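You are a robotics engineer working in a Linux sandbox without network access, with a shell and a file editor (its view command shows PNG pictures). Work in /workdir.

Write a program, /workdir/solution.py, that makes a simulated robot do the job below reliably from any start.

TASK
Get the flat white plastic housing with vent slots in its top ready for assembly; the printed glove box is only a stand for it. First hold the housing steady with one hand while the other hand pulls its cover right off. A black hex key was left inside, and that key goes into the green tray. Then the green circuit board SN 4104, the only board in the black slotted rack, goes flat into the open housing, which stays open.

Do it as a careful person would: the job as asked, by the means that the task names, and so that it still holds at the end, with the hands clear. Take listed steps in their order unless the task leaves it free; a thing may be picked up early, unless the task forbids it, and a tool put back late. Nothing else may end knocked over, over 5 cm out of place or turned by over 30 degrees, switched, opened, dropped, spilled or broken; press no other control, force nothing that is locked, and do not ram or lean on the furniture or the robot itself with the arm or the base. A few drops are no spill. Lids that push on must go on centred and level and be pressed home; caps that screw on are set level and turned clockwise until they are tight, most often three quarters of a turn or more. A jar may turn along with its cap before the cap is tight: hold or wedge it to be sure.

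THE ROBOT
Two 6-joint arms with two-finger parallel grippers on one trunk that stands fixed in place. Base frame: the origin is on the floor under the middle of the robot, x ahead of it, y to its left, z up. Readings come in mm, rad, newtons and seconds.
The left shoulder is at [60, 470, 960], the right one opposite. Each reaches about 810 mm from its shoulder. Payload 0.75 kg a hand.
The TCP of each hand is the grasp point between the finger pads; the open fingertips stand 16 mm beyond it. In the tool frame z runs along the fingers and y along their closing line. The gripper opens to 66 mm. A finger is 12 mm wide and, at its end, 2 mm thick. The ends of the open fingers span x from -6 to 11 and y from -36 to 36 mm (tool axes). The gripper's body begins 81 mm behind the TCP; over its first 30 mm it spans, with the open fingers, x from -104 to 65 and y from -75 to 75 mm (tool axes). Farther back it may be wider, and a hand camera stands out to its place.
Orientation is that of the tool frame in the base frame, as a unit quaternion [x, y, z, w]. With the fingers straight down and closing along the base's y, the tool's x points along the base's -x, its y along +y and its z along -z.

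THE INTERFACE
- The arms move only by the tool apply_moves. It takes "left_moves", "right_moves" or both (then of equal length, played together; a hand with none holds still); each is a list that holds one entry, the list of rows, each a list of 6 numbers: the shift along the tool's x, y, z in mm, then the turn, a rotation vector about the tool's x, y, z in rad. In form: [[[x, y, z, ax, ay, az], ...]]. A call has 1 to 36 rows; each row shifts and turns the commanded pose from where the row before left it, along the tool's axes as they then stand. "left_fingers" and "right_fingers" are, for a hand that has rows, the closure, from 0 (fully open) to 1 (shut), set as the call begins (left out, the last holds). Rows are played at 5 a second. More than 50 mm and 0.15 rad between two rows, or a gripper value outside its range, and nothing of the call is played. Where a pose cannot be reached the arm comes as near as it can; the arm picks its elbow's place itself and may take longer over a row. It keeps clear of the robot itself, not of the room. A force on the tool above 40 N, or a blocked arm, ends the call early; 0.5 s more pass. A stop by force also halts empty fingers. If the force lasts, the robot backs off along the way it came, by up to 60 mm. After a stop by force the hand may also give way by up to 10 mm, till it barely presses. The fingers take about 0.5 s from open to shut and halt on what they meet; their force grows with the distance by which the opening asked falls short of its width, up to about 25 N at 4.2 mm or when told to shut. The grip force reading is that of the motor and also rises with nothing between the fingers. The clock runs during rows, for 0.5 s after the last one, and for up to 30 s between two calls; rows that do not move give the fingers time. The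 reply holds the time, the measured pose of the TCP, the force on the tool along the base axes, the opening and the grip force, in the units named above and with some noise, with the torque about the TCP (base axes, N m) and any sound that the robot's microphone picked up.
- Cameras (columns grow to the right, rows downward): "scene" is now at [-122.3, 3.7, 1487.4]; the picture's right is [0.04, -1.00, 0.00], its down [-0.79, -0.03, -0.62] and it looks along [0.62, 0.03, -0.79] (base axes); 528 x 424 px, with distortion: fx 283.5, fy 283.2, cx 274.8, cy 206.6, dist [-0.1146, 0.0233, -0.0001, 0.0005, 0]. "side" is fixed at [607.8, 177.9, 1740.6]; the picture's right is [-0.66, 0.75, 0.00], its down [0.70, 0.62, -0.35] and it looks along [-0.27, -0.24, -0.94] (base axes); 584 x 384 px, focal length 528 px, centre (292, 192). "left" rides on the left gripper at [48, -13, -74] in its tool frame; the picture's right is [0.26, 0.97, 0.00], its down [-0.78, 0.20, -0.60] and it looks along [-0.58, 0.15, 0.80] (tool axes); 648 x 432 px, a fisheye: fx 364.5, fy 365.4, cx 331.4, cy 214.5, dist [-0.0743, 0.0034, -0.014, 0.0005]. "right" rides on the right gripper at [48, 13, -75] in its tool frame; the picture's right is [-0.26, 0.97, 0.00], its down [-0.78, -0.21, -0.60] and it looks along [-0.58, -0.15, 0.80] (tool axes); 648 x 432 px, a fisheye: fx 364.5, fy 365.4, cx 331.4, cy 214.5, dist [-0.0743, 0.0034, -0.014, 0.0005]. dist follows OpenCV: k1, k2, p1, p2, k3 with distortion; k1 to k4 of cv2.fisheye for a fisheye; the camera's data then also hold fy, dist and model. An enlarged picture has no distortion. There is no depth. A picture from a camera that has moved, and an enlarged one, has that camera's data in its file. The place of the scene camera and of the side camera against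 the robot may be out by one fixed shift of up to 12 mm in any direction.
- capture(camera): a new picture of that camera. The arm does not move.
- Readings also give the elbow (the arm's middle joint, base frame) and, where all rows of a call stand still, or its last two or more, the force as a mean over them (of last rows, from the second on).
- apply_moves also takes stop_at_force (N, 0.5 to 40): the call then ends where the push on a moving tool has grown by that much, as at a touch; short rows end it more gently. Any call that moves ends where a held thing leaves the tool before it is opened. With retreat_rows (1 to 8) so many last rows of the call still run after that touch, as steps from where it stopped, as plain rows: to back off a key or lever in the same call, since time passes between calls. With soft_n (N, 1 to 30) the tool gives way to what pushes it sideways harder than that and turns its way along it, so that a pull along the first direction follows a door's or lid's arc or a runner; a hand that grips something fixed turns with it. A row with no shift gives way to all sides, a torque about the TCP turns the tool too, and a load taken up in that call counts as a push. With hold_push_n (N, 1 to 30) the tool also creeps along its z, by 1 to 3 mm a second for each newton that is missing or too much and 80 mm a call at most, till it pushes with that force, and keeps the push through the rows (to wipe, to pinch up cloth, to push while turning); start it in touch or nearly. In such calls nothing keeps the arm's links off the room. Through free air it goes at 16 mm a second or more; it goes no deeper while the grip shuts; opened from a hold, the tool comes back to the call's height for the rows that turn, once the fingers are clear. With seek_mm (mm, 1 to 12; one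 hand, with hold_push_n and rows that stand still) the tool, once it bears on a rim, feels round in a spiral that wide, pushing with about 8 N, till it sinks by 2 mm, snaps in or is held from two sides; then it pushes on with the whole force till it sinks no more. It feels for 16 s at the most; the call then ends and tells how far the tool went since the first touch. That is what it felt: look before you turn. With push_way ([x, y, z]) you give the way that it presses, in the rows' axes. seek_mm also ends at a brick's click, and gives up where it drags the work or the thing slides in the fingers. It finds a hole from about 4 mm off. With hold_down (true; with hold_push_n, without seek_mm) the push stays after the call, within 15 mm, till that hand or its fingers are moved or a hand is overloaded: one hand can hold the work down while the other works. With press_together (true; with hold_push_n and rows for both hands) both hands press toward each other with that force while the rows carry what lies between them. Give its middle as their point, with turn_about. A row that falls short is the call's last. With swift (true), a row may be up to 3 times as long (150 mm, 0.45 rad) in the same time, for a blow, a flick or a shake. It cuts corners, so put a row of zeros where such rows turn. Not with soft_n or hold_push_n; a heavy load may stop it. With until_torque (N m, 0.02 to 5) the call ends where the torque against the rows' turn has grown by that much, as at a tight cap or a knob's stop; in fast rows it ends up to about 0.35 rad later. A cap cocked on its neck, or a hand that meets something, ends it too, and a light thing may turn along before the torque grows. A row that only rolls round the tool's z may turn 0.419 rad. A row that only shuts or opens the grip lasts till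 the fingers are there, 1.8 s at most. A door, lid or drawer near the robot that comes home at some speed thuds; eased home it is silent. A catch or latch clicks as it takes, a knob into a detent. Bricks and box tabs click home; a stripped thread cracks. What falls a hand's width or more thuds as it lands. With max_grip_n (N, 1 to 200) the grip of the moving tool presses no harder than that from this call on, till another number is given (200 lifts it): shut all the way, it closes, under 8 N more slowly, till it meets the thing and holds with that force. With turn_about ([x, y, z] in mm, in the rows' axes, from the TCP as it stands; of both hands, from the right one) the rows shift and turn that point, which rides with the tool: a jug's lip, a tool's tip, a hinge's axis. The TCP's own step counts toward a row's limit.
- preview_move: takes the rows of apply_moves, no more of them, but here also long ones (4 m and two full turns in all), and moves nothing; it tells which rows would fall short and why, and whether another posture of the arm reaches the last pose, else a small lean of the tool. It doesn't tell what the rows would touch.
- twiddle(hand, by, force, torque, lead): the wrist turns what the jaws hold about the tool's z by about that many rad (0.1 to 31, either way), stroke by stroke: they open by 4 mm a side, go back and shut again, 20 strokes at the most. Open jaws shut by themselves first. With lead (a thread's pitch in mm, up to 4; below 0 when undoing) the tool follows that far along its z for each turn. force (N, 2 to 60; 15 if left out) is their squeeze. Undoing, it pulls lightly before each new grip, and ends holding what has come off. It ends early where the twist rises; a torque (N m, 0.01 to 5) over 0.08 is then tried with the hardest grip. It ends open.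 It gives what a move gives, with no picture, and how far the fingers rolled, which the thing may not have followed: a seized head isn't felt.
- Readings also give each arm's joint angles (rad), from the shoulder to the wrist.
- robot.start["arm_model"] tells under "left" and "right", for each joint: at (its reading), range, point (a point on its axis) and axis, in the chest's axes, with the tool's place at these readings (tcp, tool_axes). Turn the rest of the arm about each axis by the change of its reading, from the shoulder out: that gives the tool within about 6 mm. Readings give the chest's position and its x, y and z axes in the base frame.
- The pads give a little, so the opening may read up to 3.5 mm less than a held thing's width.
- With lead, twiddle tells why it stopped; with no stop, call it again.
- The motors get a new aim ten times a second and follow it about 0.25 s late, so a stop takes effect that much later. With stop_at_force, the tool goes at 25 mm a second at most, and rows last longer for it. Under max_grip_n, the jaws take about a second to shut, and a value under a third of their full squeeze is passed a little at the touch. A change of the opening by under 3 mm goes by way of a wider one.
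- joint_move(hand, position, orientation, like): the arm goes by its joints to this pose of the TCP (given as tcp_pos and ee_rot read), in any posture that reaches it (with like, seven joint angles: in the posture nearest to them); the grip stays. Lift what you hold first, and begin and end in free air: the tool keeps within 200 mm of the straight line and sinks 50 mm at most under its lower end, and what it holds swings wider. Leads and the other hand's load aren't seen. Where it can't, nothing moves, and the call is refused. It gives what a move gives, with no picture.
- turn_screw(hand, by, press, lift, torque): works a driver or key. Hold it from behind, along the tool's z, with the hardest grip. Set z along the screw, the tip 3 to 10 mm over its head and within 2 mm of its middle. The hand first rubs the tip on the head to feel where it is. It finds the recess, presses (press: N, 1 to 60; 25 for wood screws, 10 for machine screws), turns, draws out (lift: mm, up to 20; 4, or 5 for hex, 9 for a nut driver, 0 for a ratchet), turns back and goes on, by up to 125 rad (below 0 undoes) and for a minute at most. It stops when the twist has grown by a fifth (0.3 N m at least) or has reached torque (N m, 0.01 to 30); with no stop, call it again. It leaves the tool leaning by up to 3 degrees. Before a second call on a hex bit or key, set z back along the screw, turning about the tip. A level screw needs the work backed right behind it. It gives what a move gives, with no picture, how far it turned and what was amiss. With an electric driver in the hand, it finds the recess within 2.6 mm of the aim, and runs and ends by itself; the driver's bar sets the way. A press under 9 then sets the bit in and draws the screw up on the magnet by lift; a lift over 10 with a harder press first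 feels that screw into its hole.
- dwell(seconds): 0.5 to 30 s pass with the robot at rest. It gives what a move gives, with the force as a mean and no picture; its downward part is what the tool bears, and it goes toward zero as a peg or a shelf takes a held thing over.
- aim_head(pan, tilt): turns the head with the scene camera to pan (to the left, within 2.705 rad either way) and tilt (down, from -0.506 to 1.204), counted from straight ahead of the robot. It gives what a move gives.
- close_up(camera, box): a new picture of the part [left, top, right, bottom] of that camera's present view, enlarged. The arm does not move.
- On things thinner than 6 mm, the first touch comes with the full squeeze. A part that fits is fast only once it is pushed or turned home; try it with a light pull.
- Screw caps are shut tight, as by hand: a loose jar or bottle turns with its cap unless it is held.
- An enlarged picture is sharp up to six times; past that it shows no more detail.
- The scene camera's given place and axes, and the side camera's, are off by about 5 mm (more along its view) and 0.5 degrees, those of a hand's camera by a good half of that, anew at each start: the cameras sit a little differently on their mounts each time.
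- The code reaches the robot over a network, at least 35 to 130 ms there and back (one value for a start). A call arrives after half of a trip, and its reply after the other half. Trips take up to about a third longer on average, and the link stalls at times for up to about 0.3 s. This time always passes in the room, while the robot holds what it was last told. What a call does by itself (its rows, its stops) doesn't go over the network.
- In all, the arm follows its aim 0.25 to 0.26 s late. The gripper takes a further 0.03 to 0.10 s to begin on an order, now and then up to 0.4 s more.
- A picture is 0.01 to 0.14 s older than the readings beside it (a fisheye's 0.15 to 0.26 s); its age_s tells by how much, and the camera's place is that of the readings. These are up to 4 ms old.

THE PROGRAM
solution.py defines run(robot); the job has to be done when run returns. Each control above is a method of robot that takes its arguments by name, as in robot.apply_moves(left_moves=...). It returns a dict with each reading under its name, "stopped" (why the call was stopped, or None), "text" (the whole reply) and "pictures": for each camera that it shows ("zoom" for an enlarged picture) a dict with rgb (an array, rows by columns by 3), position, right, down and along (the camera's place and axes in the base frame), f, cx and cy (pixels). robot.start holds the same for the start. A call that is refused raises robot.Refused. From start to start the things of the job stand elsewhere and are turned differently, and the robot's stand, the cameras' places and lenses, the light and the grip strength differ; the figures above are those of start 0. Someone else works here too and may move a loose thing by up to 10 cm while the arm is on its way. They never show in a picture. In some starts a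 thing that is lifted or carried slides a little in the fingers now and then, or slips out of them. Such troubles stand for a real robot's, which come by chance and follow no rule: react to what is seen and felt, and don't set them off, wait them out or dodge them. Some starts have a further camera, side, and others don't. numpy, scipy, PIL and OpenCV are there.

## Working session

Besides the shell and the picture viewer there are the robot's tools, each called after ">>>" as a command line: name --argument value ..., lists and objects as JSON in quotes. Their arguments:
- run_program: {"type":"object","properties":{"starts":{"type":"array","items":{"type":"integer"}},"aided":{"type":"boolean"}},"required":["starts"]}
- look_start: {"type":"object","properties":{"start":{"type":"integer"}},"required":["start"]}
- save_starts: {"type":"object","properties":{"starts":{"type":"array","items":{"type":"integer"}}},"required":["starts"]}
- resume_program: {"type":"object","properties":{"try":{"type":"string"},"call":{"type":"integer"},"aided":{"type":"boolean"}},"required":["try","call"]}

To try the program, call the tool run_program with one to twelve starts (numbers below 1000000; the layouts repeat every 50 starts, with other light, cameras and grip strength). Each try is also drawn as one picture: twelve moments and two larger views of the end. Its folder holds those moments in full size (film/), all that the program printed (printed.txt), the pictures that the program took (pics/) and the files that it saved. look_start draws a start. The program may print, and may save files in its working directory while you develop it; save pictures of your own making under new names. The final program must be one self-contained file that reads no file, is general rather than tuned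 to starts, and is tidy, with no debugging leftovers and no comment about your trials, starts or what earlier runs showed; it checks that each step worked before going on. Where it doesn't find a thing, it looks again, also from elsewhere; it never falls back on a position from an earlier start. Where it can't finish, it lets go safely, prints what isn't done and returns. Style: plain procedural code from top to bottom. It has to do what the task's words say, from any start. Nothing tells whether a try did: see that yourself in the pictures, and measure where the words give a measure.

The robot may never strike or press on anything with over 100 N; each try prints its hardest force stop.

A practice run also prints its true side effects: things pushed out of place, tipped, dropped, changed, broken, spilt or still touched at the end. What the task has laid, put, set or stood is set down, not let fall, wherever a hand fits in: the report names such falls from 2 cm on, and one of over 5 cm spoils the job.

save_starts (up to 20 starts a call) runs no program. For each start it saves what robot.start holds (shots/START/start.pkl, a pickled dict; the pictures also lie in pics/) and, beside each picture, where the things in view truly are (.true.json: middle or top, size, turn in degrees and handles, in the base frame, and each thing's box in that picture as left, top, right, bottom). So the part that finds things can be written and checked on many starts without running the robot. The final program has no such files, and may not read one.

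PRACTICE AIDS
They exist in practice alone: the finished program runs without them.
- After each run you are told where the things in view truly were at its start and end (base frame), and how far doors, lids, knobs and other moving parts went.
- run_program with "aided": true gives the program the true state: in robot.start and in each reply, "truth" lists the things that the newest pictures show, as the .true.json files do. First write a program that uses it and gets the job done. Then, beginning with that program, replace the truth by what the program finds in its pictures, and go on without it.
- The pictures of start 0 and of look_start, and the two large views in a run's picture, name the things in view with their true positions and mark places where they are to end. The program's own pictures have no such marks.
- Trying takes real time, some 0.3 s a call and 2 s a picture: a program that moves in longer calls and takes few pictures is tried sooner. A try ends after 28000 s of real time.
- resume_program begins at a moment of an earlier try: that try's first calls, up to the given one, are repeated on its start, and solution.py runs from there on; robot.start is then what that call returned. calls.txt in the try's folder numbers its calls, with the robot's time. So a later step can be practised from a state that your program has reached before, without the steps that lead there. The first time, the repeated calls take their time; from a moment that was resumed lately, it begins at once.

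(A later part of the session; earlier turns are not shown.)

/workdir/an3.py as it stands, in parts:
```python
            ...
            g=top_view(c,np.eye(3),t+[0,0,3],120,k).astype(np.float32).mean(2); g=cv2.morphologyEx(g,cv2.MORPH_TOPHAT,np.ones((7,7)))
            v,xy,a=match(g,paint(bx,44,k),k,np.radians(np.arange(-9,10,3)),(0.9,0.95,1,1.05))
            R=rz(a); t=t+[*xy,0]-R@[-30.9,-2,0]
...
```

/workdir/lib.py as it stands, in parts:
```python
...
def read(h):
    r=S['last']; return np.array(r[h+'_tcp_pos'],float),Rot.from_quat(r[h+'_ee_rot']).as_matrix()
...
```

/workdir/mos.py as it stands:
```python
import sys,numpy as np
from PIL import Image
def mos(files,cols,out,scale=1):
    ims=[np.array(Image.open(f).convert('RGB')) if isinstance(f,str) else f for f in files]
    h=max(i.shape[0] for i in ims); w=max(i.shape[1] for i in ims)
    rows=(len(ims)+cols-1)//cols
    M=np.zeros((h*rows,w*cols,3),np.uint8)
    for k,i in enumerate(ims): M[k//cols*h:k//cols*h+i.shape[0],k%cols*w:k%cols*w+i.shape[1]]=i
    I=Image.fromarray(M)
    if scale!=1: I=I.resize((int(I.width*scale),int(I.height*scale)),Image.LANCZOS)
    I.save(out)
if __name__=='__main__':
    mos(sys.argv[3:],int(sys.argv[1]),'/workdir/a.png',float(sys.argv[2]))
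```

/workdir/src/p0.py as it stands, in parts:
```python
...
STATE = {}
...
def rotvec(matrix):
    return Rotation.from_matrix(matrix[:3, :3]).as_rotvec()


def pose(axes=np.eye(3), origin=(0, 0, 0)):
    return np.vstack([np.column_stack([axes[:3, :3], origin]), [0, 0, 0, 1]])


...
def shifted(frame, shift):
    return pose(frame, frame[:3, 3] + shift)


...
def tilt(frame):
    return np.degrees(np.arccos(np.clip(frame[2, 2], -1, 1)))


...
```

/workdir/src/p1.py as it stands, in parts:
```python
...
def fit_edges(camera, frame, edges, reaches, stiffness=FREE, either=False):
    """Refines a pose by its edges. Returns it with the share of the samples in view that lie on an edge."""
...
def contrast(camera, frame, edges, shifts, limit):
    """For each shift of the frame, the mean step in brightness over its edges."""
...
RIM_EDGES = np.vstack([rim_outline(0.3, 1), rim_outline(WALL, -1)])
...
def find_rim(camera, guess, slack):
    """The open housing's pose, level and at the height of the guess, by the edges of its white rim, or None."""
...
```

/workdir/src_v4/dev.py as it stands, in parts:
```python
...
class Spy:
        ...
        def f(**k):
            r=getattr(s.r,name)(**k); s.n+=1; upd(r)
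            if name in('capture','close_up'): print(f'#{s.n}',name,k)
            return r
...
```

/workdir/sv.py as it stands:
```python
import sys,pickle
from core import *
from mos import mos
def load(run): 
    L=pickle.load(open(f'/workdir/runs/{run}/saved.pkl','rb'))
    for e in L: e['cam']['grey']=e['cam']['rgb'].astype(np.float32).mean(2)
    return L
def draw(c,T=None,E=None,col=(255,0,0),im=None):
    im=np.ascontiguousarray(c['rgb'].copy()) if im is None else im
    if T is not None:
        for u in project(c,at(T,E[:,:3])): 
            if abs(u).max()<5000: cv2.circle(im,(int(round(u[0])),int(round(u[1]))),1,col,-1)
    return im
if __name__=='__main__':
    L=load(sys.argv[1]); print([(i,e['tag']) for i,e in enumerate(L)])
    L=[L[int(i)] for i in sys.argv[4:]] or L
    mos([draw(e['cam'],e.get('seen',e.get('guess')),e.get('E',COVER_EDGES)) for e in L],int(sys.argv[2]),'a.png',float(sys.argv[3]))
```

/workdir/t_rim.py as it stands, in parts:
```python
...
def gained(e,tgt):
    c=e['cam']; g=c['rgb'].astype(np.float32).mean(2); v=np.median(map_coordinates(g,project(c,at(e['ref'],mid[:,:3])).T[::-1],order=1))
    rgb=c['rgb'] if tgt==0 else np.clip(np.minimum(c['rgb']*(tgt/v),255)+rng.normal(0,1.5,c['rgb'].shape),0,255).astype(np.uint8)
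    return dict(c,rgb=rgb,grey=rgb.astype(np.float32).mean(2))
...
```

```bash
cd /workdir; cat > an23.py <<'E'
import pickle,time,sys
from sv import *
from t_rim import S,gained
rng=np.random.default_rng(1)
def hand_fit(c,guess,slack=15):
    seen=find_rim(c,guess,slack); d=STATE['dbg']
    if seen is None: return None,0,d
    seen,share=fit_edges(c,seen,RIM_EDGES,(3,2,1.5,1))
    return seen,share,d
for k,e in enumerate(S):
    if e['ref'] is None or e['cam']['rgb'].shape[0]==425: continue
    c=gained(e,0); ref=e['ref']; dist=norm(c['pose'][:3,3]-ref[:3,3])
    if k%2 and e['n']!='027_start0': continue
    row=[]
    for _ in range(4):
        g=pose(Rotation.from_rotvec(rng.normal(0,.012,3)).as_matrix()@ref[:3,:3],ref[:3,3]+rng.normal(0,[4,4,3]))
        s,sh,d=hand_fit(c,g)
        row.append('None' if s is None else f"{norm((s-ref)[:3,3]):.1f}mm {np.degrees(norm(rotvec(s@inv(ref)))):.1f} sh{sh:.2f} {d[0]:.1f}")
    print(e['n'],e['i'],int(dist),int(c['f']/dist*10),*row,sep=' | ')
E
python3 an23.py
```

```text
024_start3 | 10 | 160 | 22 | 0.0mm 0.0 sh0.83 4.6 | 0.0mm 0.0 sh0.83 4.1 | 0.0mm 0.0 sh0.83 5.5 | 18.8mm 2.6 sh0.46 2.3
025_start3 | 9 | 160 | 22 | 0.0mm 0.1 sh0.82 5.1 | 0.0mm 0.1 sh0.82 4.5 | 0.0mm 0.1 sh0.82 5.2 | 0.0mm 0.1 sh0.82 5.5
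025_start42 | 12 | 192 | 20 | 0.0mm 0.1 sh0.86 5.6 | 0.0mm 0.1 sh0.86 5.9 | 0.0mm 0.1 sh0.86 5.7 | 0.0mm 0.1 sh0.86 5.8
025_start42 | 14 | 194 | 14 | 4.6mm 0.8 sh0.55 3.1 | 4.6mm 0.8 sh0.55 3.5 | 0.0mm 0.1 sh0.77 5.1 | 6.0mm 2.7 sh0.49 3.0
025_start42 | 17 | 176 | 24 | 0.0mm 0.0 sh0.79 4.1 | 5.3mm 0.6 sh0.62 2.7 | 0.0mm 0.0 sh0.79 4.4 | 0.0mm 0.0 sh0.79 4.7
026_start3 | 12 | 193 | 22 | 5.9mm 0.9 sh0.65 5.4 | 0.0mm 0.1 sh0.89 5.1 | 2.9mm 2.8 sh0.64 5.9 | 0.0mm 0.1 sh0.89 6.3
026_start3 | 17 | 148 | 21 | 5.4mm 1.2 sh0.56 3.4 | 6.4mm 1.0 sh0.49 1.8 | 0.0mm 0.1 sh0.84 5.7 | 0.0mm 0.1 sh0.84 5.1
026_start3 | 32 | 196 | 22 | 0.0mm 0.0 sh0.82 6.8 | 0.0mm 0.0 sh0.82 4.9 | 0.0mm 0.0 sh0.82 6.7 | 0.0mm 0.0 sh0.82 3.2
026_start3 | 34 | 125 | 12 | 0.4mm 0.5 sh0.79 4.4 | 0.4mm 0.5 sh0.79 4.2 | 0.4mm 0.5 sh0.79 4.7 | 5.1mm 1.0 sh0.57 2.4
026_start3 | 43 | 182 | 23 | 0.2mm 0.3 sh0.85 5.0 | 0.2mm 0.3 sh0.85 5.8 | 6.2mm 2.9 sh0.64 3.1 | 4.9mm 1.1 sh0.64 5.7
026_start3 | 53 | 180 | 23 | 0.1mm 0.1 sh0.87 6.4 | 0.1mm 0.1 sh0.87 6.7 | 0.1mm 0.1 sh0.87 6.4 | 4.2mm 3.4 sh0.60 5.2
026_start3 | 62 | 185 | 22 | 0.1mm 0.1 sh0.80 5.9 | 0.0mm 0.0 sh0.85 6.7 | 0.0mm 0.0 sh0.85 7.0 | 0.0mm 0.0 sh0.85 6.3
027_start0 | 10 | 159 | 22 | 0.0mm 0.0 sh0.64 3.0 | 0.0mm 0.0 sh0.64 4.9 | 0.0mm 0.0 sh0.64 4.9 | 3.7mm 3.6 sh0.45 1.9
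027_start0 | 19 | 176 | 23 | 0.0mm 0.0 sh0.44 3.4 | 0.0mm 0.0 sh0.44 3.0 | 0.8mm 0.7 sh0.42 2.0 | 0.8mm 0.7 sh0.42 3.3
027_start0 | 31 | 166 | 25 | 2.9mm 3.0 sh0.37 2.2 | 2.2mm 0.2 sh0.39 3.7 | 0.0mm 0.0 sh0.50 3.5 | 1.2mm 0.9 sh0.40 4.3
027_start0 | 39 | 164 | 25 | 8.2mm 3.4 sh0.35 1.7 | 6.5mm 1.7 sh0.27 2.0 | 1.6mm 0.7 sh0.33 2.5 | 1.6mm 0.7 sh0.34 2.1
027_start0 | 51 | 175 | 24 | 2.2mm 1.9 sh0.29 2.6 | 5.4mm 4.7 sh0.28 2.2 | 1.2mm 2.1 sh0.29 3.1 | 4.0mm 1.7 sh0.36 2.7
027_start0 | 59 | 170 | 25 | 0.1mm 0.1 sh0.64 6.1 | 0.1mm 0.1 sh0.64 5.3 | 1.1mm 0.7 sh0.62 6.0 | 0.1mm 0.1 sh0.64 6.0
027_start0 | 60 | 178 | 22 | 0.7mm 0.5 sh0.46 3.9 | 6.6mm 4.0 sh0.39 1.9 | 9.2mm 0.3 sh0.44 2.6 | 0.7mm 0.5 sh0.46 4.5
027_start12 | 14 | 156 | 21 | 0.0mm 0.0 sh0.87 5.9 | 0.0mm 0.0 sh0.87 6.3 | 6.3mm 0.4 sh0.65 3.6 | 0.0mm 0.0 sh0.87 5.9
027_start12 | 18 | 186 | 22 | 0.0mm 0.0 sh0.66 6.7 | 0.0mm 0.0 sh0.66 6.7 | 6.5mm 0.2 sh0.53 3.0 | 2.1mm 1.2 sh0.57 5.7
027_start42 | 14 | 184 | 22 | 0.2mm 0.1 sh0.80 4.6 | 0.2mm 0.1 sh0.80 5.5 | 0.2mm 0.1 sh0.80 4.7 | 5.8mm 0.6 sh0.55 1.6
027_start42 | 24 | 121 | 12 | 0.1mm 0.2 sh0.82 3.8 | 0.1mm 0.2 sh0.82 2.9 | 6.1mm 1.4 sh0.48 2.2 | 3.3mm 2.0 sh0.60 4.3
027_start42 | 29 | 183 | 23 | 0.0mm 0.0 sh0.85 5.3 | 0.0mm 0.0 sh0.85 3.8 | 5.5mm 0.9 sh0.55 2.9 | 5.5mm 0.8 sh0.55 2.5
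027_start42 | 31 | 121 | 12 | 0.1mm 0.2 sh0.81 4.1 | 11.2mm 0.5 sh0.73 2.3 | 7.0mm 1.2 sh0.61 2.1 | 7.9mm 2.4 sh0.59 2.2
027_start7 | 12 | 190 | 22 | 8.4mm 0.2 sh0.52 2.1 | 0.0mm 0.0 sh0.87 4.9 | 0.0mm 0.0 sh0.87 5.1 | 0.0mm 0.0 sh0.87 7.0
027_start7 | 17 | 185 | 23 | 0.0mm 0.1 sh0.79 6.3 | 0.0mm 0.1 sh0.79 6.0 | 0.0mm 0.1 sh0.79 4.8 | 5.1mm 0.8 sh0.69 4.3
027_start7 | 27 | 185 | 22 | 0.0mm 0.0 sh0.79 6.6 | 5.7mm 0.2 sh0.65 3.4 | 0.0mm 0.0 sh0.79 6.4 | 0.0mm 0.0 sh0.79 4.3
027_start7 | 34 | 186 | 22 | 0.0mm 0.1 sh0.83 5.2 | 0.0mm 0.1 sh0.83 1.7 | 5.8mm 0.6 sh0.48 2.9 | 0.0mm 0.1 sh0.83 6.0
```

```bash
cd /workdir; python3 - <<'E'
import re
s=open('an23.py').read()
a=s.index('def hand_fit'); b=s.index('for k,e')
s=s[:a]+'''def hand_fit(c,guess,slack=15):
    t=time.time()
    starts=[find_rim(c,shifted(guess,Z*rise),slack) for rise in range(-8,9,2)]
    fits=[fit_edges(c,s,RIM_EDGES,(2,1.5,1)) for s in starts if s is not None]
    seen,share=max(fits,key=lambda f:f[1],default=(None,0))
    return seen,share,(time.time()-t,)
'''+s[b:]
open('an23.py','w').write(s)
E
python3 an23.py
```

```text
024_start3 | 10 | 160 | 22 | 0.0mm 0.0 sh0.83 1.8 | 0.0mm 0.0 sh0.83 1.4 | 0.0mm 0.0 sh0.83 1.7 | 0.0mm 0.0 sh0.83 1.5
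025_start3 | 9 | 160 | 22 | 0.0mm 0.1 sh0.82 1.5 | 0.0mm 0.1 sh0.83 1.6 | 0.0mm 0.1 sh0.82 1.9 | 0.0mm 0.1 sh0.82 2.0
025_start42 | 12 | 192 | 20 | 0.0mm 0.1 sh0.86 1.5 | 0.0mm 0.1 sh0.86 1.9 | 0.0mm 0.1 sh0.86 1.8 | 0.0mm 0.1 sh0.87 1.4
025_start42 | 14 | 194 | 14 | 0.0mm 0.1 sh0.77 1.4 | 0.0mm 0.1 sh0.77 2.1 | 0.0mm 0.1 sh0.77 1.6 | 0.0mm 0.1 sh0.77 2.0
025_start42 | 17 | 176 | 24 | 0.0mm 0.0 sh0.79 1.7 | 0.0mm 0.0 sh0.79 2.0 | 0.0mm 0.0 sh0.79 2.1 | 0.0mm 0.0 sh0.79 1.4
026_start3 | 12 | 193 | 22 | 0.0mm 0.1 sh0.90 1.6 | 0.0mm 0.1 sh0.89 1.8 | 0.0mm 0.1 sh0.90 1.5 | 0.0mm 0.1 sh0.89 1.6
026_start3 | 17 | 148 | 21 | 0.0mm 0.1 sh0.85 1.6 | 0.0mm 0.1 sh0.85 1.5 | 0.0mm 0.1 sh0.84 1.5 | 0.0mm 0.1 sh0.84 1.4
026_start3 | 32 | 196 | 22 | 0.0mm 0.0 sh0.82 1.4 | 0.0mm 0.0 sh0.82 1.3 | 0.0mm 0.0 sh0.82 1.4 | 0.0mm 0.0 sh0.82 1.4
026_start3 | 34 | 125 | 12 | 0.5mm 0.6 sh0.80 1.7 | 0.4mm 0.5 sh0.80 1.2 | 0.4mm 0.5 sh0.79 2.2 | 0.4mm 0.5 sh0.80 2.1
026_start3 | 43 | 182 | 23 | 0.2mm 0.3 sh0.85 1.4 | 0.2mm 0.3 sh0.85 1.5 | 0.2mm 0.3 sh0.85 1.7 | 0.2mm 0.3 sh0.85 1.6
026_start3 | 53 | 180 | 23 | 0.1mm 0.1 sh0.87 1.6 | 0.1mm 0.1 sh0.87 1.5 | 0.1mm 0.1 sh0.87 1.6 | 0.1mm 0.1 sh0.87 1.4
026_start3 | 62 | 185 | 22 | 0.0mm 0.0 sh0.85 1.5 | 0.0mm 0.0 sh0.86 1.6 | 0.0mm 0.0 sh0.85 1.5 | 0.0mm 0.0 sh0.85 1.6
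027_start0 | 10 | 159 | 22 | 0.0mm 0.0 sh0.64 1.6 | 0.0mm 0.0 sh0.64 1.5 | 0.0mm 0.0 sh0.64 1.6 | 0.0mm 0.0 sh0.64 1.5
027_start0 | 19 | 176 | 23 | 0.0mm 0.0 sh0.44 1.9 | 0.0mm 0.0 sh0.44 1.5 | 0.0mm 0.0 sh0.44 1.7 | 0.0mm 0.0 sh0.44 2.5
027_start0 | 31 | 166 | 25 | 0.0mm 0.0 sh0.50 1.6 | 0.0mm 0.0 sh0.49 2.5 | 0.0mm 0.0 sh0.49 1.6 | 0.0mm 0.0 sh0.50 1.6
027_start0 | 39 | 164 | 25 | 0.2mm 0.5 sh0.36 1.5 | 1.3mm 1.0 sh0.41 1.8 | 1.3mm 1.0 sh0.41 1.7 | 0.2mm 0.5 sh0.37 1.5
027_start0 | 51 | 175 | 24 | 2.1mm 2.3 sh0.27 1.5 | 1.0mm 1.0 sh0.29 1.4 | 9.1mm 1.6 sh0.33 1.4 | 9.0mm 1.7 sh0.30 1.4
027_start0 | 59 | 170 | 25 | 1.1mm 0.7 sh0.62 1.8 | 0.1mm 0.0 sh0.64 1.4 | 1.1mm 0.7 sh0.62 1.5 | 0.0mm 0.0 sh0.63 1.4
027_start0 | 60 | 178 | 22 | 0.7mm 0.5 sh0.46 1.6 | 0.0mm 0.0 sh0.47 1.8 | 0.7mm 0.5 sh0.46 1.4 | 0.0mm 0.0 sh0.47 1.5
027_start12 | 14 | 156 | 21 | 0.0mm 0.0 sh0.87 1.6 | 0.0mm 0.0 sh0.87 1.5 | 0.0mm 0.0 sh0.87 1.6 | 0.0mm 0.0 sh0.87 1.5
027_start12 | 18 | 186 | 22 | 0.0mm 0.0 sh0.66 1.4 | 0.0mm 0.0 sh0.67 1.4 | 18.4mm 0.6 sh0.68 1.5 | 0.9mm 0.7 sh0.70 1.5
027_start42 | 14 | 184 | 22 | 0.2mm 0.1 sh0.80 1.4 | 0.2mm 0.1 sh0.80 1.4 | 0.2mm 0.1 sh0.80 1.4 | 0.2mm 0.1 sh0.80 1.5
027_start42 | 24 | 121 | 12 | 0.1mm 0.2 sh0.82 1.3 | 0.1mm 0.2 sh0.82 1.4 | 0.1mm 0.2 sh0.82 1.5 | 0.1mm 0.2 sh0.82 1.4
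027_start42 | 29 | 183 | 23 | 0.0mm 0.0 sh0.85 1.6 | 0.0mm 0.0 sh0.85 1.5 | 0.0mm 0.0 sh0.85 1.5 | 0.0mm 0.0 sh0.85 1.5
027_start42 | 31 | 121 | 12 | 0.1mm 0.2 sh0.81 1.4 | 0.1mm 0.2 sh0.81 2.0 | 0.1mm 0.2 sh0.81 1.5 | 0.1mm 0.2 sh0.81 1.3
027_start7 | 12 | 190 | 22 | 0.0mm 0.0 sh0.88 1.9 | 0.0mm 0.0 sh0.88 1.4 | 0.0mm 0.0 sh0.87 1.6 | 0.0mm 0.0 sh0.88 2.1
027_start7 | 17 | 185 | 23 | 11.8mm 0.4 sh0.86 1.7 | 11.8mm 0.3 sh0.86 1.6 | 0.0mm 0.1 sh0.79 2.0 | 11.8mm 0.3 sh0.86 2.3
027_start7 | 27 | 185 | 22 | 12.5mm 1.5 sh0.79 1.6 | 12.5mm 1.4 sh0.81 2.0 | 0.0mm 0.0 sh0.81 2.5 | 0.0mm 0.0 sh0.79 2.2
027_start7 | 34 | 186 | 22 | 0.0mm 0.1 sh0.83 1.6 | 0.0mm 0.1 sh0.83 1.4 | 0.0mm 0.1 sh0.83 2.1 | 0.0mm 0.1 sh0.83 2.1
```

```bash
cd /workdir; cat > an24.py <<'E'
from sv import *
from t_rim import S,gained
ims=[]
for e in S:
    if (e['n'],e['i']) not in (('027_start7',17),('027_start7',27),('027_start12',18)): continue
    c=gained(e,0); ref=e['ref']
    fits=[]
    for rise in range(-14,15,2):
        s=find_rim(c,shifted(ref,Z*rise),15)
        if s is not None: fits.append(fit_edges(c,s,RIM_EDGES,(2,1.5,1)))
    print(e['n'],e['i'],e['H']['centre'],ref[:3,3].round(1),tilt(ref),[((f-ref)[:3,3].round().tolist(),round(sh,2)) for f,sh in fits if sh>.62])
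    alt=max([f for f in fits if norm((f[0]-ref)[:3,3])>8],key=lambda f:f[1])[0]
    ims+=[draw(c,ref,RIM_EDGES),draw(c,alt,RIM_EDGES,(0,0,255))]
mos(ims,4,'a.png',1.0)
E
python3 an24.py
```

```text
027_start12 18 [502.0, 60.0, 880.0] [498.2  54.8 900.6] 0.7622952240883518 [([-1.0, -10.0, -15.0], 0.68), ([0.0, 0.0, -0.0], 0.66), ([0.0, 0.0, -0.0], 0.66)]
027_start7 17 [355.0, 47.0, 880.0] [354.1  46.2 909.5] 0.04429469462277355 [([-6.0, 4.0, -14.0], 0.72), ([-4.0, 3.0, -10.0], 0.86), ([-4.0, 3.0, -10.0], 0.86), ([-3.0, 4.0, -10.0], 0.72), ([-2.0, 1.0, -5.0], 0.68), ([-2.0, 1.0, -4.0], 0.69), ([-0.0, 0.0, -0.0], 0.79), ([-0.0, 0.0, -0.0], 0.79), ([-0.0, 0.0, -0.0], 0.79)]
027_start7 27 [350.0, 46.0, 880.0] [351.4  43.  909.6] 0.5025356084420027 [([-7.0, -3.0, -13.0], 0.82), ([-5.0, -3.0, -12.0], 0.78), ([-4.0, -2.0, -12.0], 0.79), ([-4.0, -1.0, -8.0], 0.73), ([-2.0, -1.0, -5.0], 0.66), ([-2.0, 2.0, -5.0], 0.71), ([-0.0, 0.0, -0.0], 0.79), ([-0.0, 0.0, -0.0], 0.79), ([-0.0, 0.0, -0.0], 0.79)]
```

View /workdir/a.png

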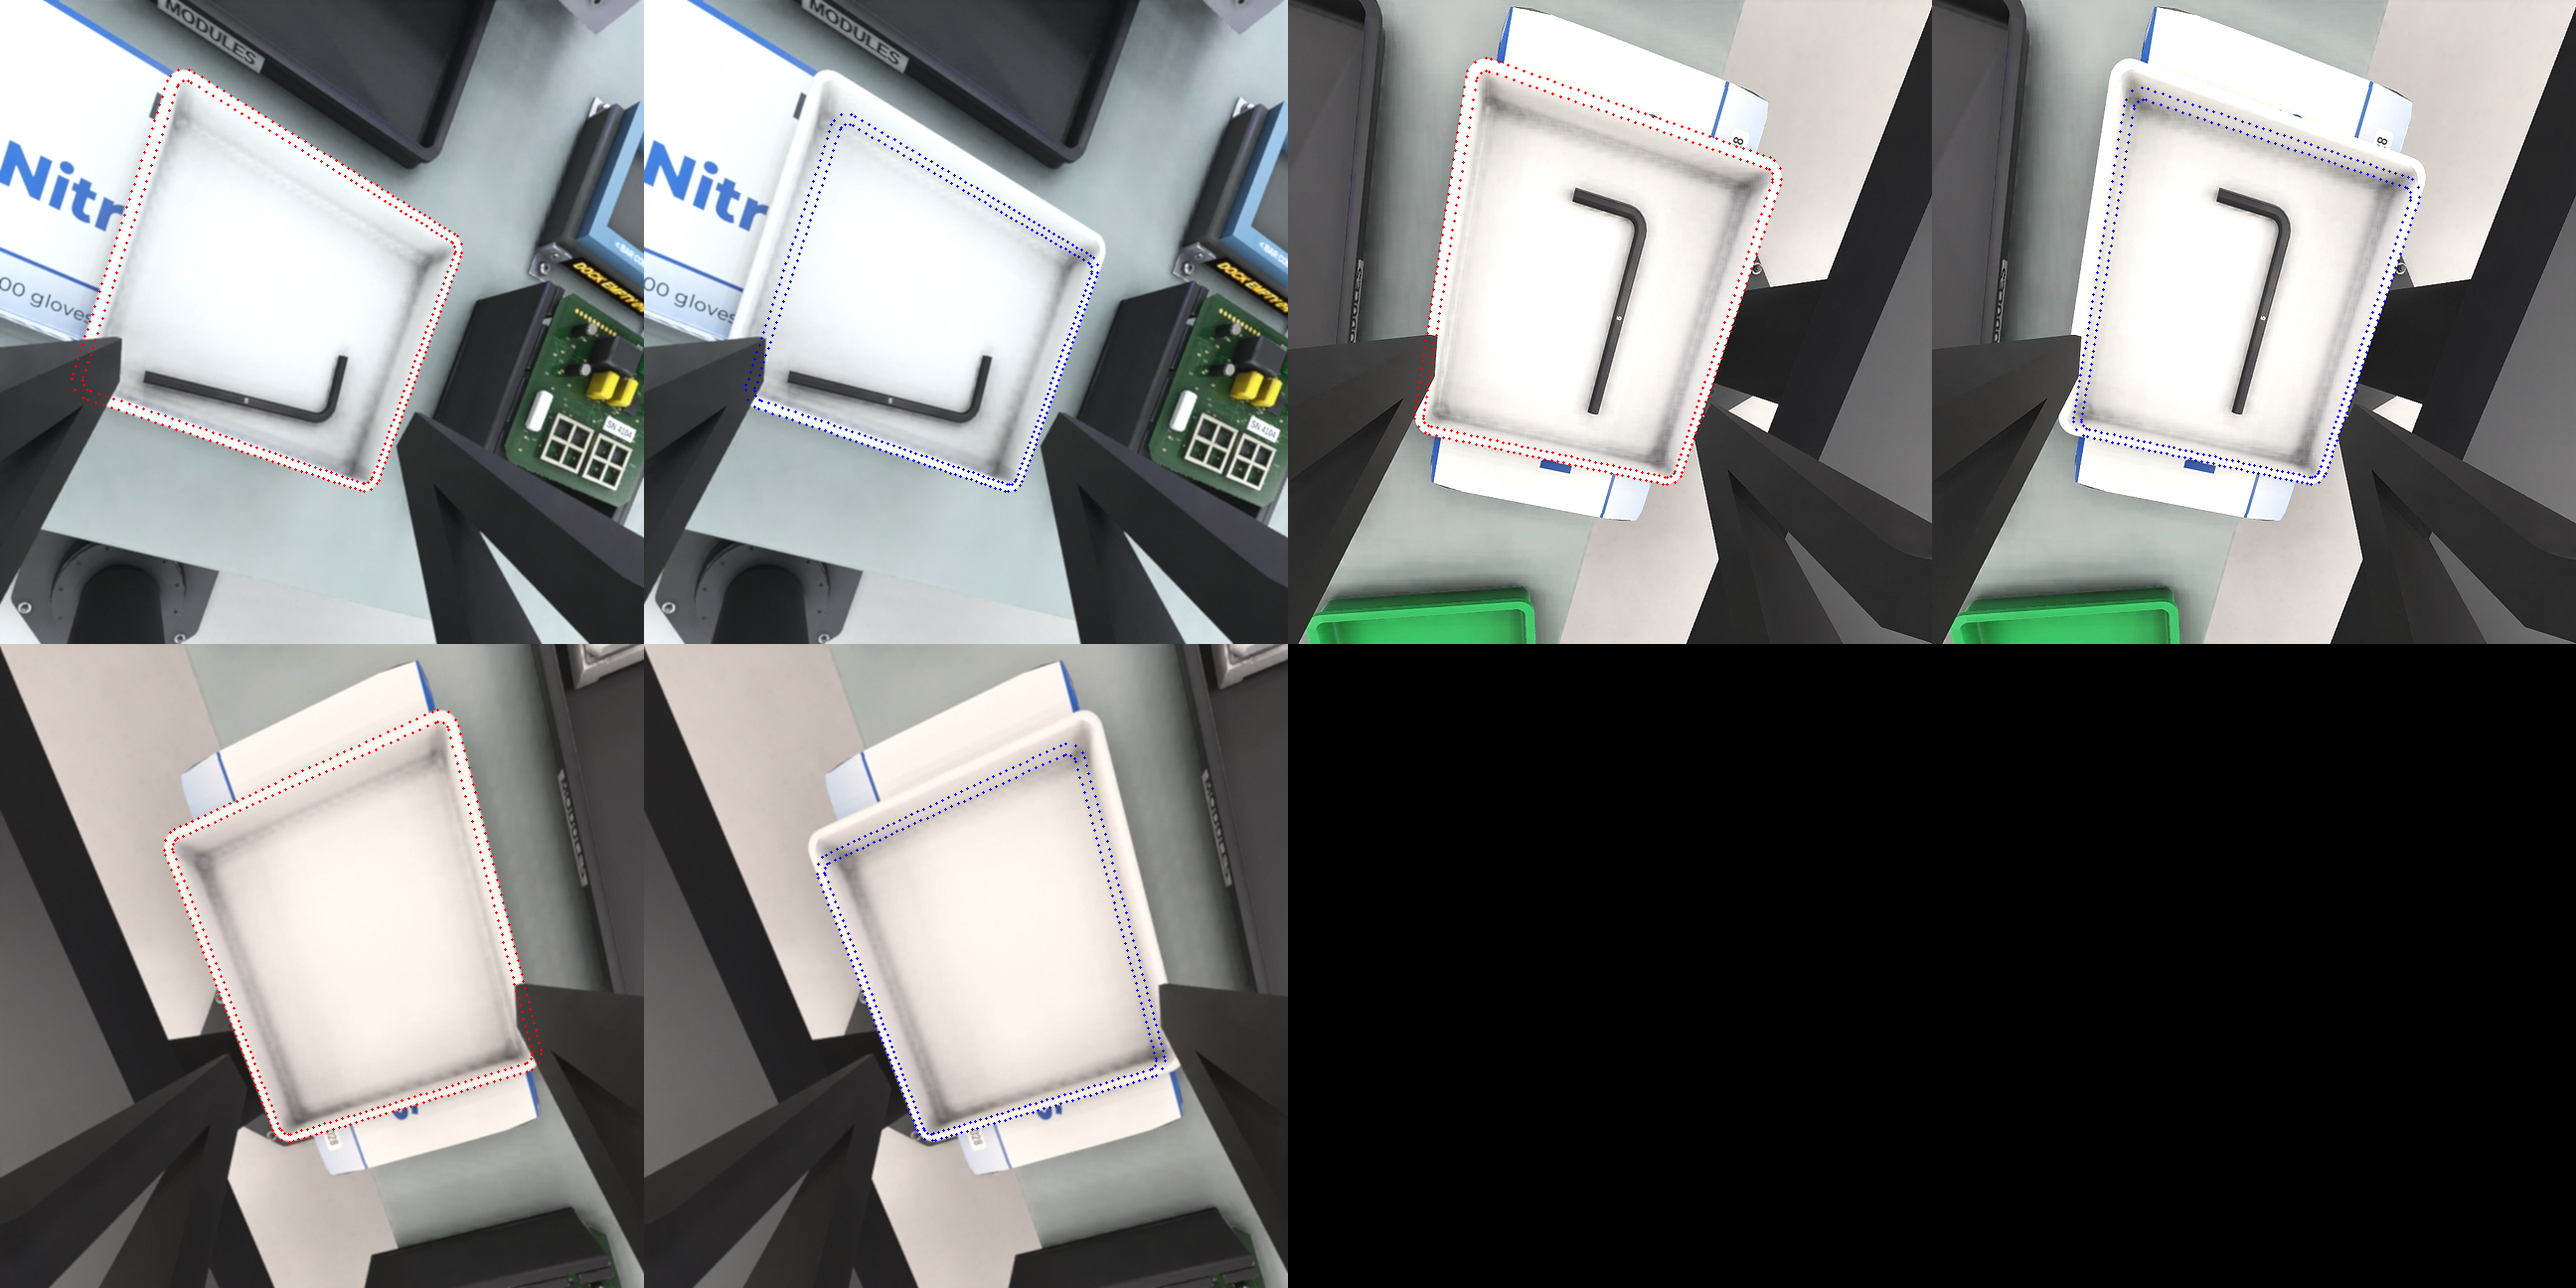

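```bash
cd /workdir; python3 - <<'E'
s=open('an23.py').read()
s=s.replace("key=lambda f:f[1],","key=lambda f:f[1]*contrast(c,f[0],RIM_EDGES,np.zeros((1,3)),25)[0],").replace("range(-8,9,2)","range(-9,10,3)").replace("if k%2 and","if k%2==0 and e['n']!='027_start7' and e['n']!='027_start12' and").replace("(time.time()-t,)","contrast(c,seen,RIM_EDGES,np.zeros((1,3)),25)")
open('an23.py','w').write(s)
E
python3 an23.py
```

```text
024_start3 | 12 | 194 | 23 | 0.0mm 0.0 sh0.86 18.9 | 0.0mm 0.0 sh0.86 18.9 | 0.0mm 0.0 sh0.86 18.9 | 0.0mm 0.0 sh0.86 18.9
025_start42 | 11 | 165 | 14 | 0.0mm 0.1 sh0.86 17.9 | 0.0mm 0.1 sh0.86 17.9 | 0.1mm 0.1 sh0.87 17.9 | 0.0mm 0.1 sh0.86 17.9
025_start42 | 13 | 192 | 14 | 0.1mm 0.0 sh0.89 19.7 | 0.1mm 0.0 sh0.88 19.7 | 0.1mm 0.0 sh0.89 19.7 | 0.1mm 0.0 sh0.89 19.7
025_start42 | 16 | 184 | 23 | 0.1mm 0.1 sh0.83 18.7 | 0.1mm 0.1 sh0.83 18.7 | 0.1mm 0.1 sh0.83 18.7 | 0.1mm 0.1 sh0.83 18.7
025_start42 | 18 | 184 | 23 | 0.0mm 0.0 sh0.84 17.7 | 0.0mm 0.0 sh0.84 17.7 | 0.0mm 0.0 sh0.84 17.7 | 0.0mm 0.0 sh0.84 17.7
026_start3 | 13 | 188 | 22 | 0.0mm 0.0 sh0.91 20.1 | 0.0mm 0.0 sh0.91 20.1 | 0.0mm 0.0 sh0.91 20.1 | 0.0mm 0.0 sh0.91 20.1
026_start3 | 31 | 190 | 22 | 3.5mm 0.2 sh0.69 17.1 | 3.3mm 0.5 sh0.71 17.2 | 2.8mm 1.6 sh0.70 17.2 | 2.7mm 3.2 sh0.73 17.1
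026_start3 | 33 | 188 | 22 | 0.6mm 0.6 sh0.78 19.0 | 0.5mm 0.6 sh0.80 19.0 | 0.0mm 0.0 sh0.77 19.0 | 0.1mm 0.1 sh0.78 19.1
026_start3 | 40 | 188 | 22 | 0.1mm 0.1 sh0.79 19.6 | 0.1mm 0.1 sh0.79 19.6 | 0.1mm 0.1 sh0.79 19.6 | 0.1mm 0.1 sh0.79 19.6
026_start3 | 44 | 124 | 12 | 0.4mm 0.5 sh0.78 14.1 | 0.4mm 0.5 sh0.77 14.1 | 0.4mm 0.3 sh0.79 14.1 | 0.3mm 0.5 sh0.77 14.1
026_start3 | 52 | 152 | 22 | 0.1mm 0.1 sh0.81 18.8 | 0.1mm 0.1 sh0.81 18.8 | 0.1mm 0.1 sh0.81 18.8 | 0.1mm 0.1 sh0.81 18.8
026_start3 | 54 | 120 | 12 | 0.4mm 0.5 sh0.82 13.8 | 0.4mm 0.5 sh0.82 13.8 | 0.3mm 0.4 sh0.82 13.8 | 0.4mm 0.2 sh0.82 14.1
027_start0 | 10 | 159 | 22 | 0.0mm 0.0 sh0.64 13.1 | 0.0mm 0.0 sh0.64 13.1 | 0.0mm 0.0 sh0.64 13.1 | 0.0mm 0.0 sh0.64 13.1
027_start0 | 19 | 176 | 23 | 0.0mm 0.0 sh0.44 11.0 | 0.8mm 0.7 sh0.42 10.9 | 0.0mm 0.0 sh0.44 11.0 | 0.8mm 0.7 sh0.42 10.9
027_start0 | 31 | 166 | 25 | 1.4mm 1.1 sh0.39 11.6 | 0.0mm 0.0 sh0.49 12.6 | 0.0mm 0.0 sh0.49 12.6 | 0.0mm 0.0 sh0.49 12.6
027_start0 | 39 | 164 | 25 | 1.6mm 0.7 sh0.34 8.6 | 1.3mm 1.0 sh0.41 8.1 | 0.2mm 0.5 sh0.37 9.4 | 0.2mm 0.5 sh0.36 9.3
027_start0 | 51 | 175 | 24 | 3.1mm 3.2 sh0.27 6.5 | 1.9mm 1.7 sh0.28 6.4 | 9.1mm 1.6 sh0.31 6.1 | 4.8mm 1.7 sh0.27 6.7
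027_start0 | 59 | 170 | 25 | 1.1mm 0.7 sh0.62 16.6 | 0.1mm 0.0 sh0.64 16.2 | 1.1mm 0.7 sh0.62 16.6 | 1.1mm 0.7 sh0.62 16.6
027_start0 | 60 | 178 | 22 | 0.7mm 0.5 sh0.46 12.8 | 0.7mm 0.5 sh0.46 12.8 | 0.7mm 0.5 sh0.46 12.8 | 0.0mm 0.0 sh0.47 13.1
027_start12 | 13 | 192 | 19 | 0.2mm 0.2 sh0.73 17.4 | 0.1mm 0.2 sh0.73 17.3 | 0.1mm 0.2 sh0.74 17.3 | 0.1mm 0.2 sh0.74 17.3
027_start12 | 14 | 156 | 21 | 0.0mm 0.0 sh0.87 18.6 | 0.0mm 0.0 sh0.87 18.6 | 0.0mm 0.0 sh0.87 18.6 | 0.0mm 0.0 sh0.87 18.6
027_start12 | 17 | 192 | 22 | 1.1mm 0.7 sh0.73 21.0 | 0.0mm 0.0 sh0.73 21.2 | 1.1mm 0.7 sh0.72 21.0 | 1.1mm 0.7 sh0.72 21.0
027_start12 | 18 | 186 | 22 | 0.0mm 0.0 sh0.66 19.8 | 0.0mm 0.0 sh0.66 19.8 | 0.0mm 0.0 sh0.66 19.8 | 0.0mm 0.0 sh0.66 19.8
027_start42 | 13 | 191 | 22 | 0.0mm 0.0 sh0.75 19.0 | 0.0mm 0.0 sh0.75 19.0 | 0.0mm 0.0 sh0.76 19.0 | 0.0mm 0.0 sh0.76 19.0
027_start42 | 23 | 188 | 22 | 0.0mm 0.0 sh0.89 19.8 | 0.0mm 0.0 sh0.89 19.8 | 0.0mm 0.0 sh0.89 19.8 | 0.0mm 0.0 sh0.89 19.8
027_start42 | 30 | 187 | 22 | 0.0mm 0.0 sh0.83 18.2 | 0.0mm 0.0 sh0.83 18.2 | 0.0mm 0.0 sh0.83 18.2 | 0.0mm 0.0 sh0.83 18.2
027_start42 | 37 | 185 | 23 | 0.1mm 0.1 sh0.81 20.5 | 0.1mm 0.1 sh0.81 20.5 | 0.1mm 0.1 sh0.81 20.5 | 0.1mm 0.1 sh0.81 20.5
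027_start7 | 12 | 190 | 22 | 0.0mm 0.0 sh0.87 20.9 | 0.0mm 0.0 sh0.87 20.9 | 0.0mm 0.0 sh0.87 20.9 | 0.0mm 0.0 sh0.87 20.9
027_start7 | 13 | 186 | 23 | 0.1mm 0.1 sh0.87 20.0 | 0.1mm 0.1 sh0.87 20.0 | 0.1mm 0.1 sh0.87 20.0 | 0.1mm 0.1 sh0.87 20.0
027_start7 | 17 | 185 | 23 | 0.0mm 0.1 sh0.79 17.2 | 0.0mm 0.1 sh0.79 17.2 | 0.0mm 0.1 sh0.79 17.2 | 0.0mm 0.1 sh0.79 17.2
027_start7 | 26 | 182 | 23 | 0.1mm 0.2 sh0.82 18.5 | 0.1mm 0.1 sh0.81 18.5 | 0.1mm 0.1 sh0.81 18.5 | 0.1mm 0.1 sh0.81 18.5
027_start7 | 27 | 185 | 22 | 0.0mm 0.0 sh0.79 20.2 | 0.0mm 0.0 sh0.79 20.2 | 0.0mm 0.0 sh0.79 20.2 | 0.0mm 0.0 sh0.79 20.2
027_start7 | 28 | 121 | 12 | 0.9mm 1.2 sh0.66 10.3 | 0.9mm 1.2 sh0.66 10.3 | 0.9mm 1.2 sh0.66 10.3 | 0.9mm 1.2 sh0.66 10.3
027_start7 | 34 | 186 | 22 | 0.0mm 0.1 sh0.83 22.5 | 0.0mm 0.1 sh0.83 22.5 | 0.0mm 0.1 sh0.83 22.5 | 0.0mm 0.1 sh0.83 22.5
```

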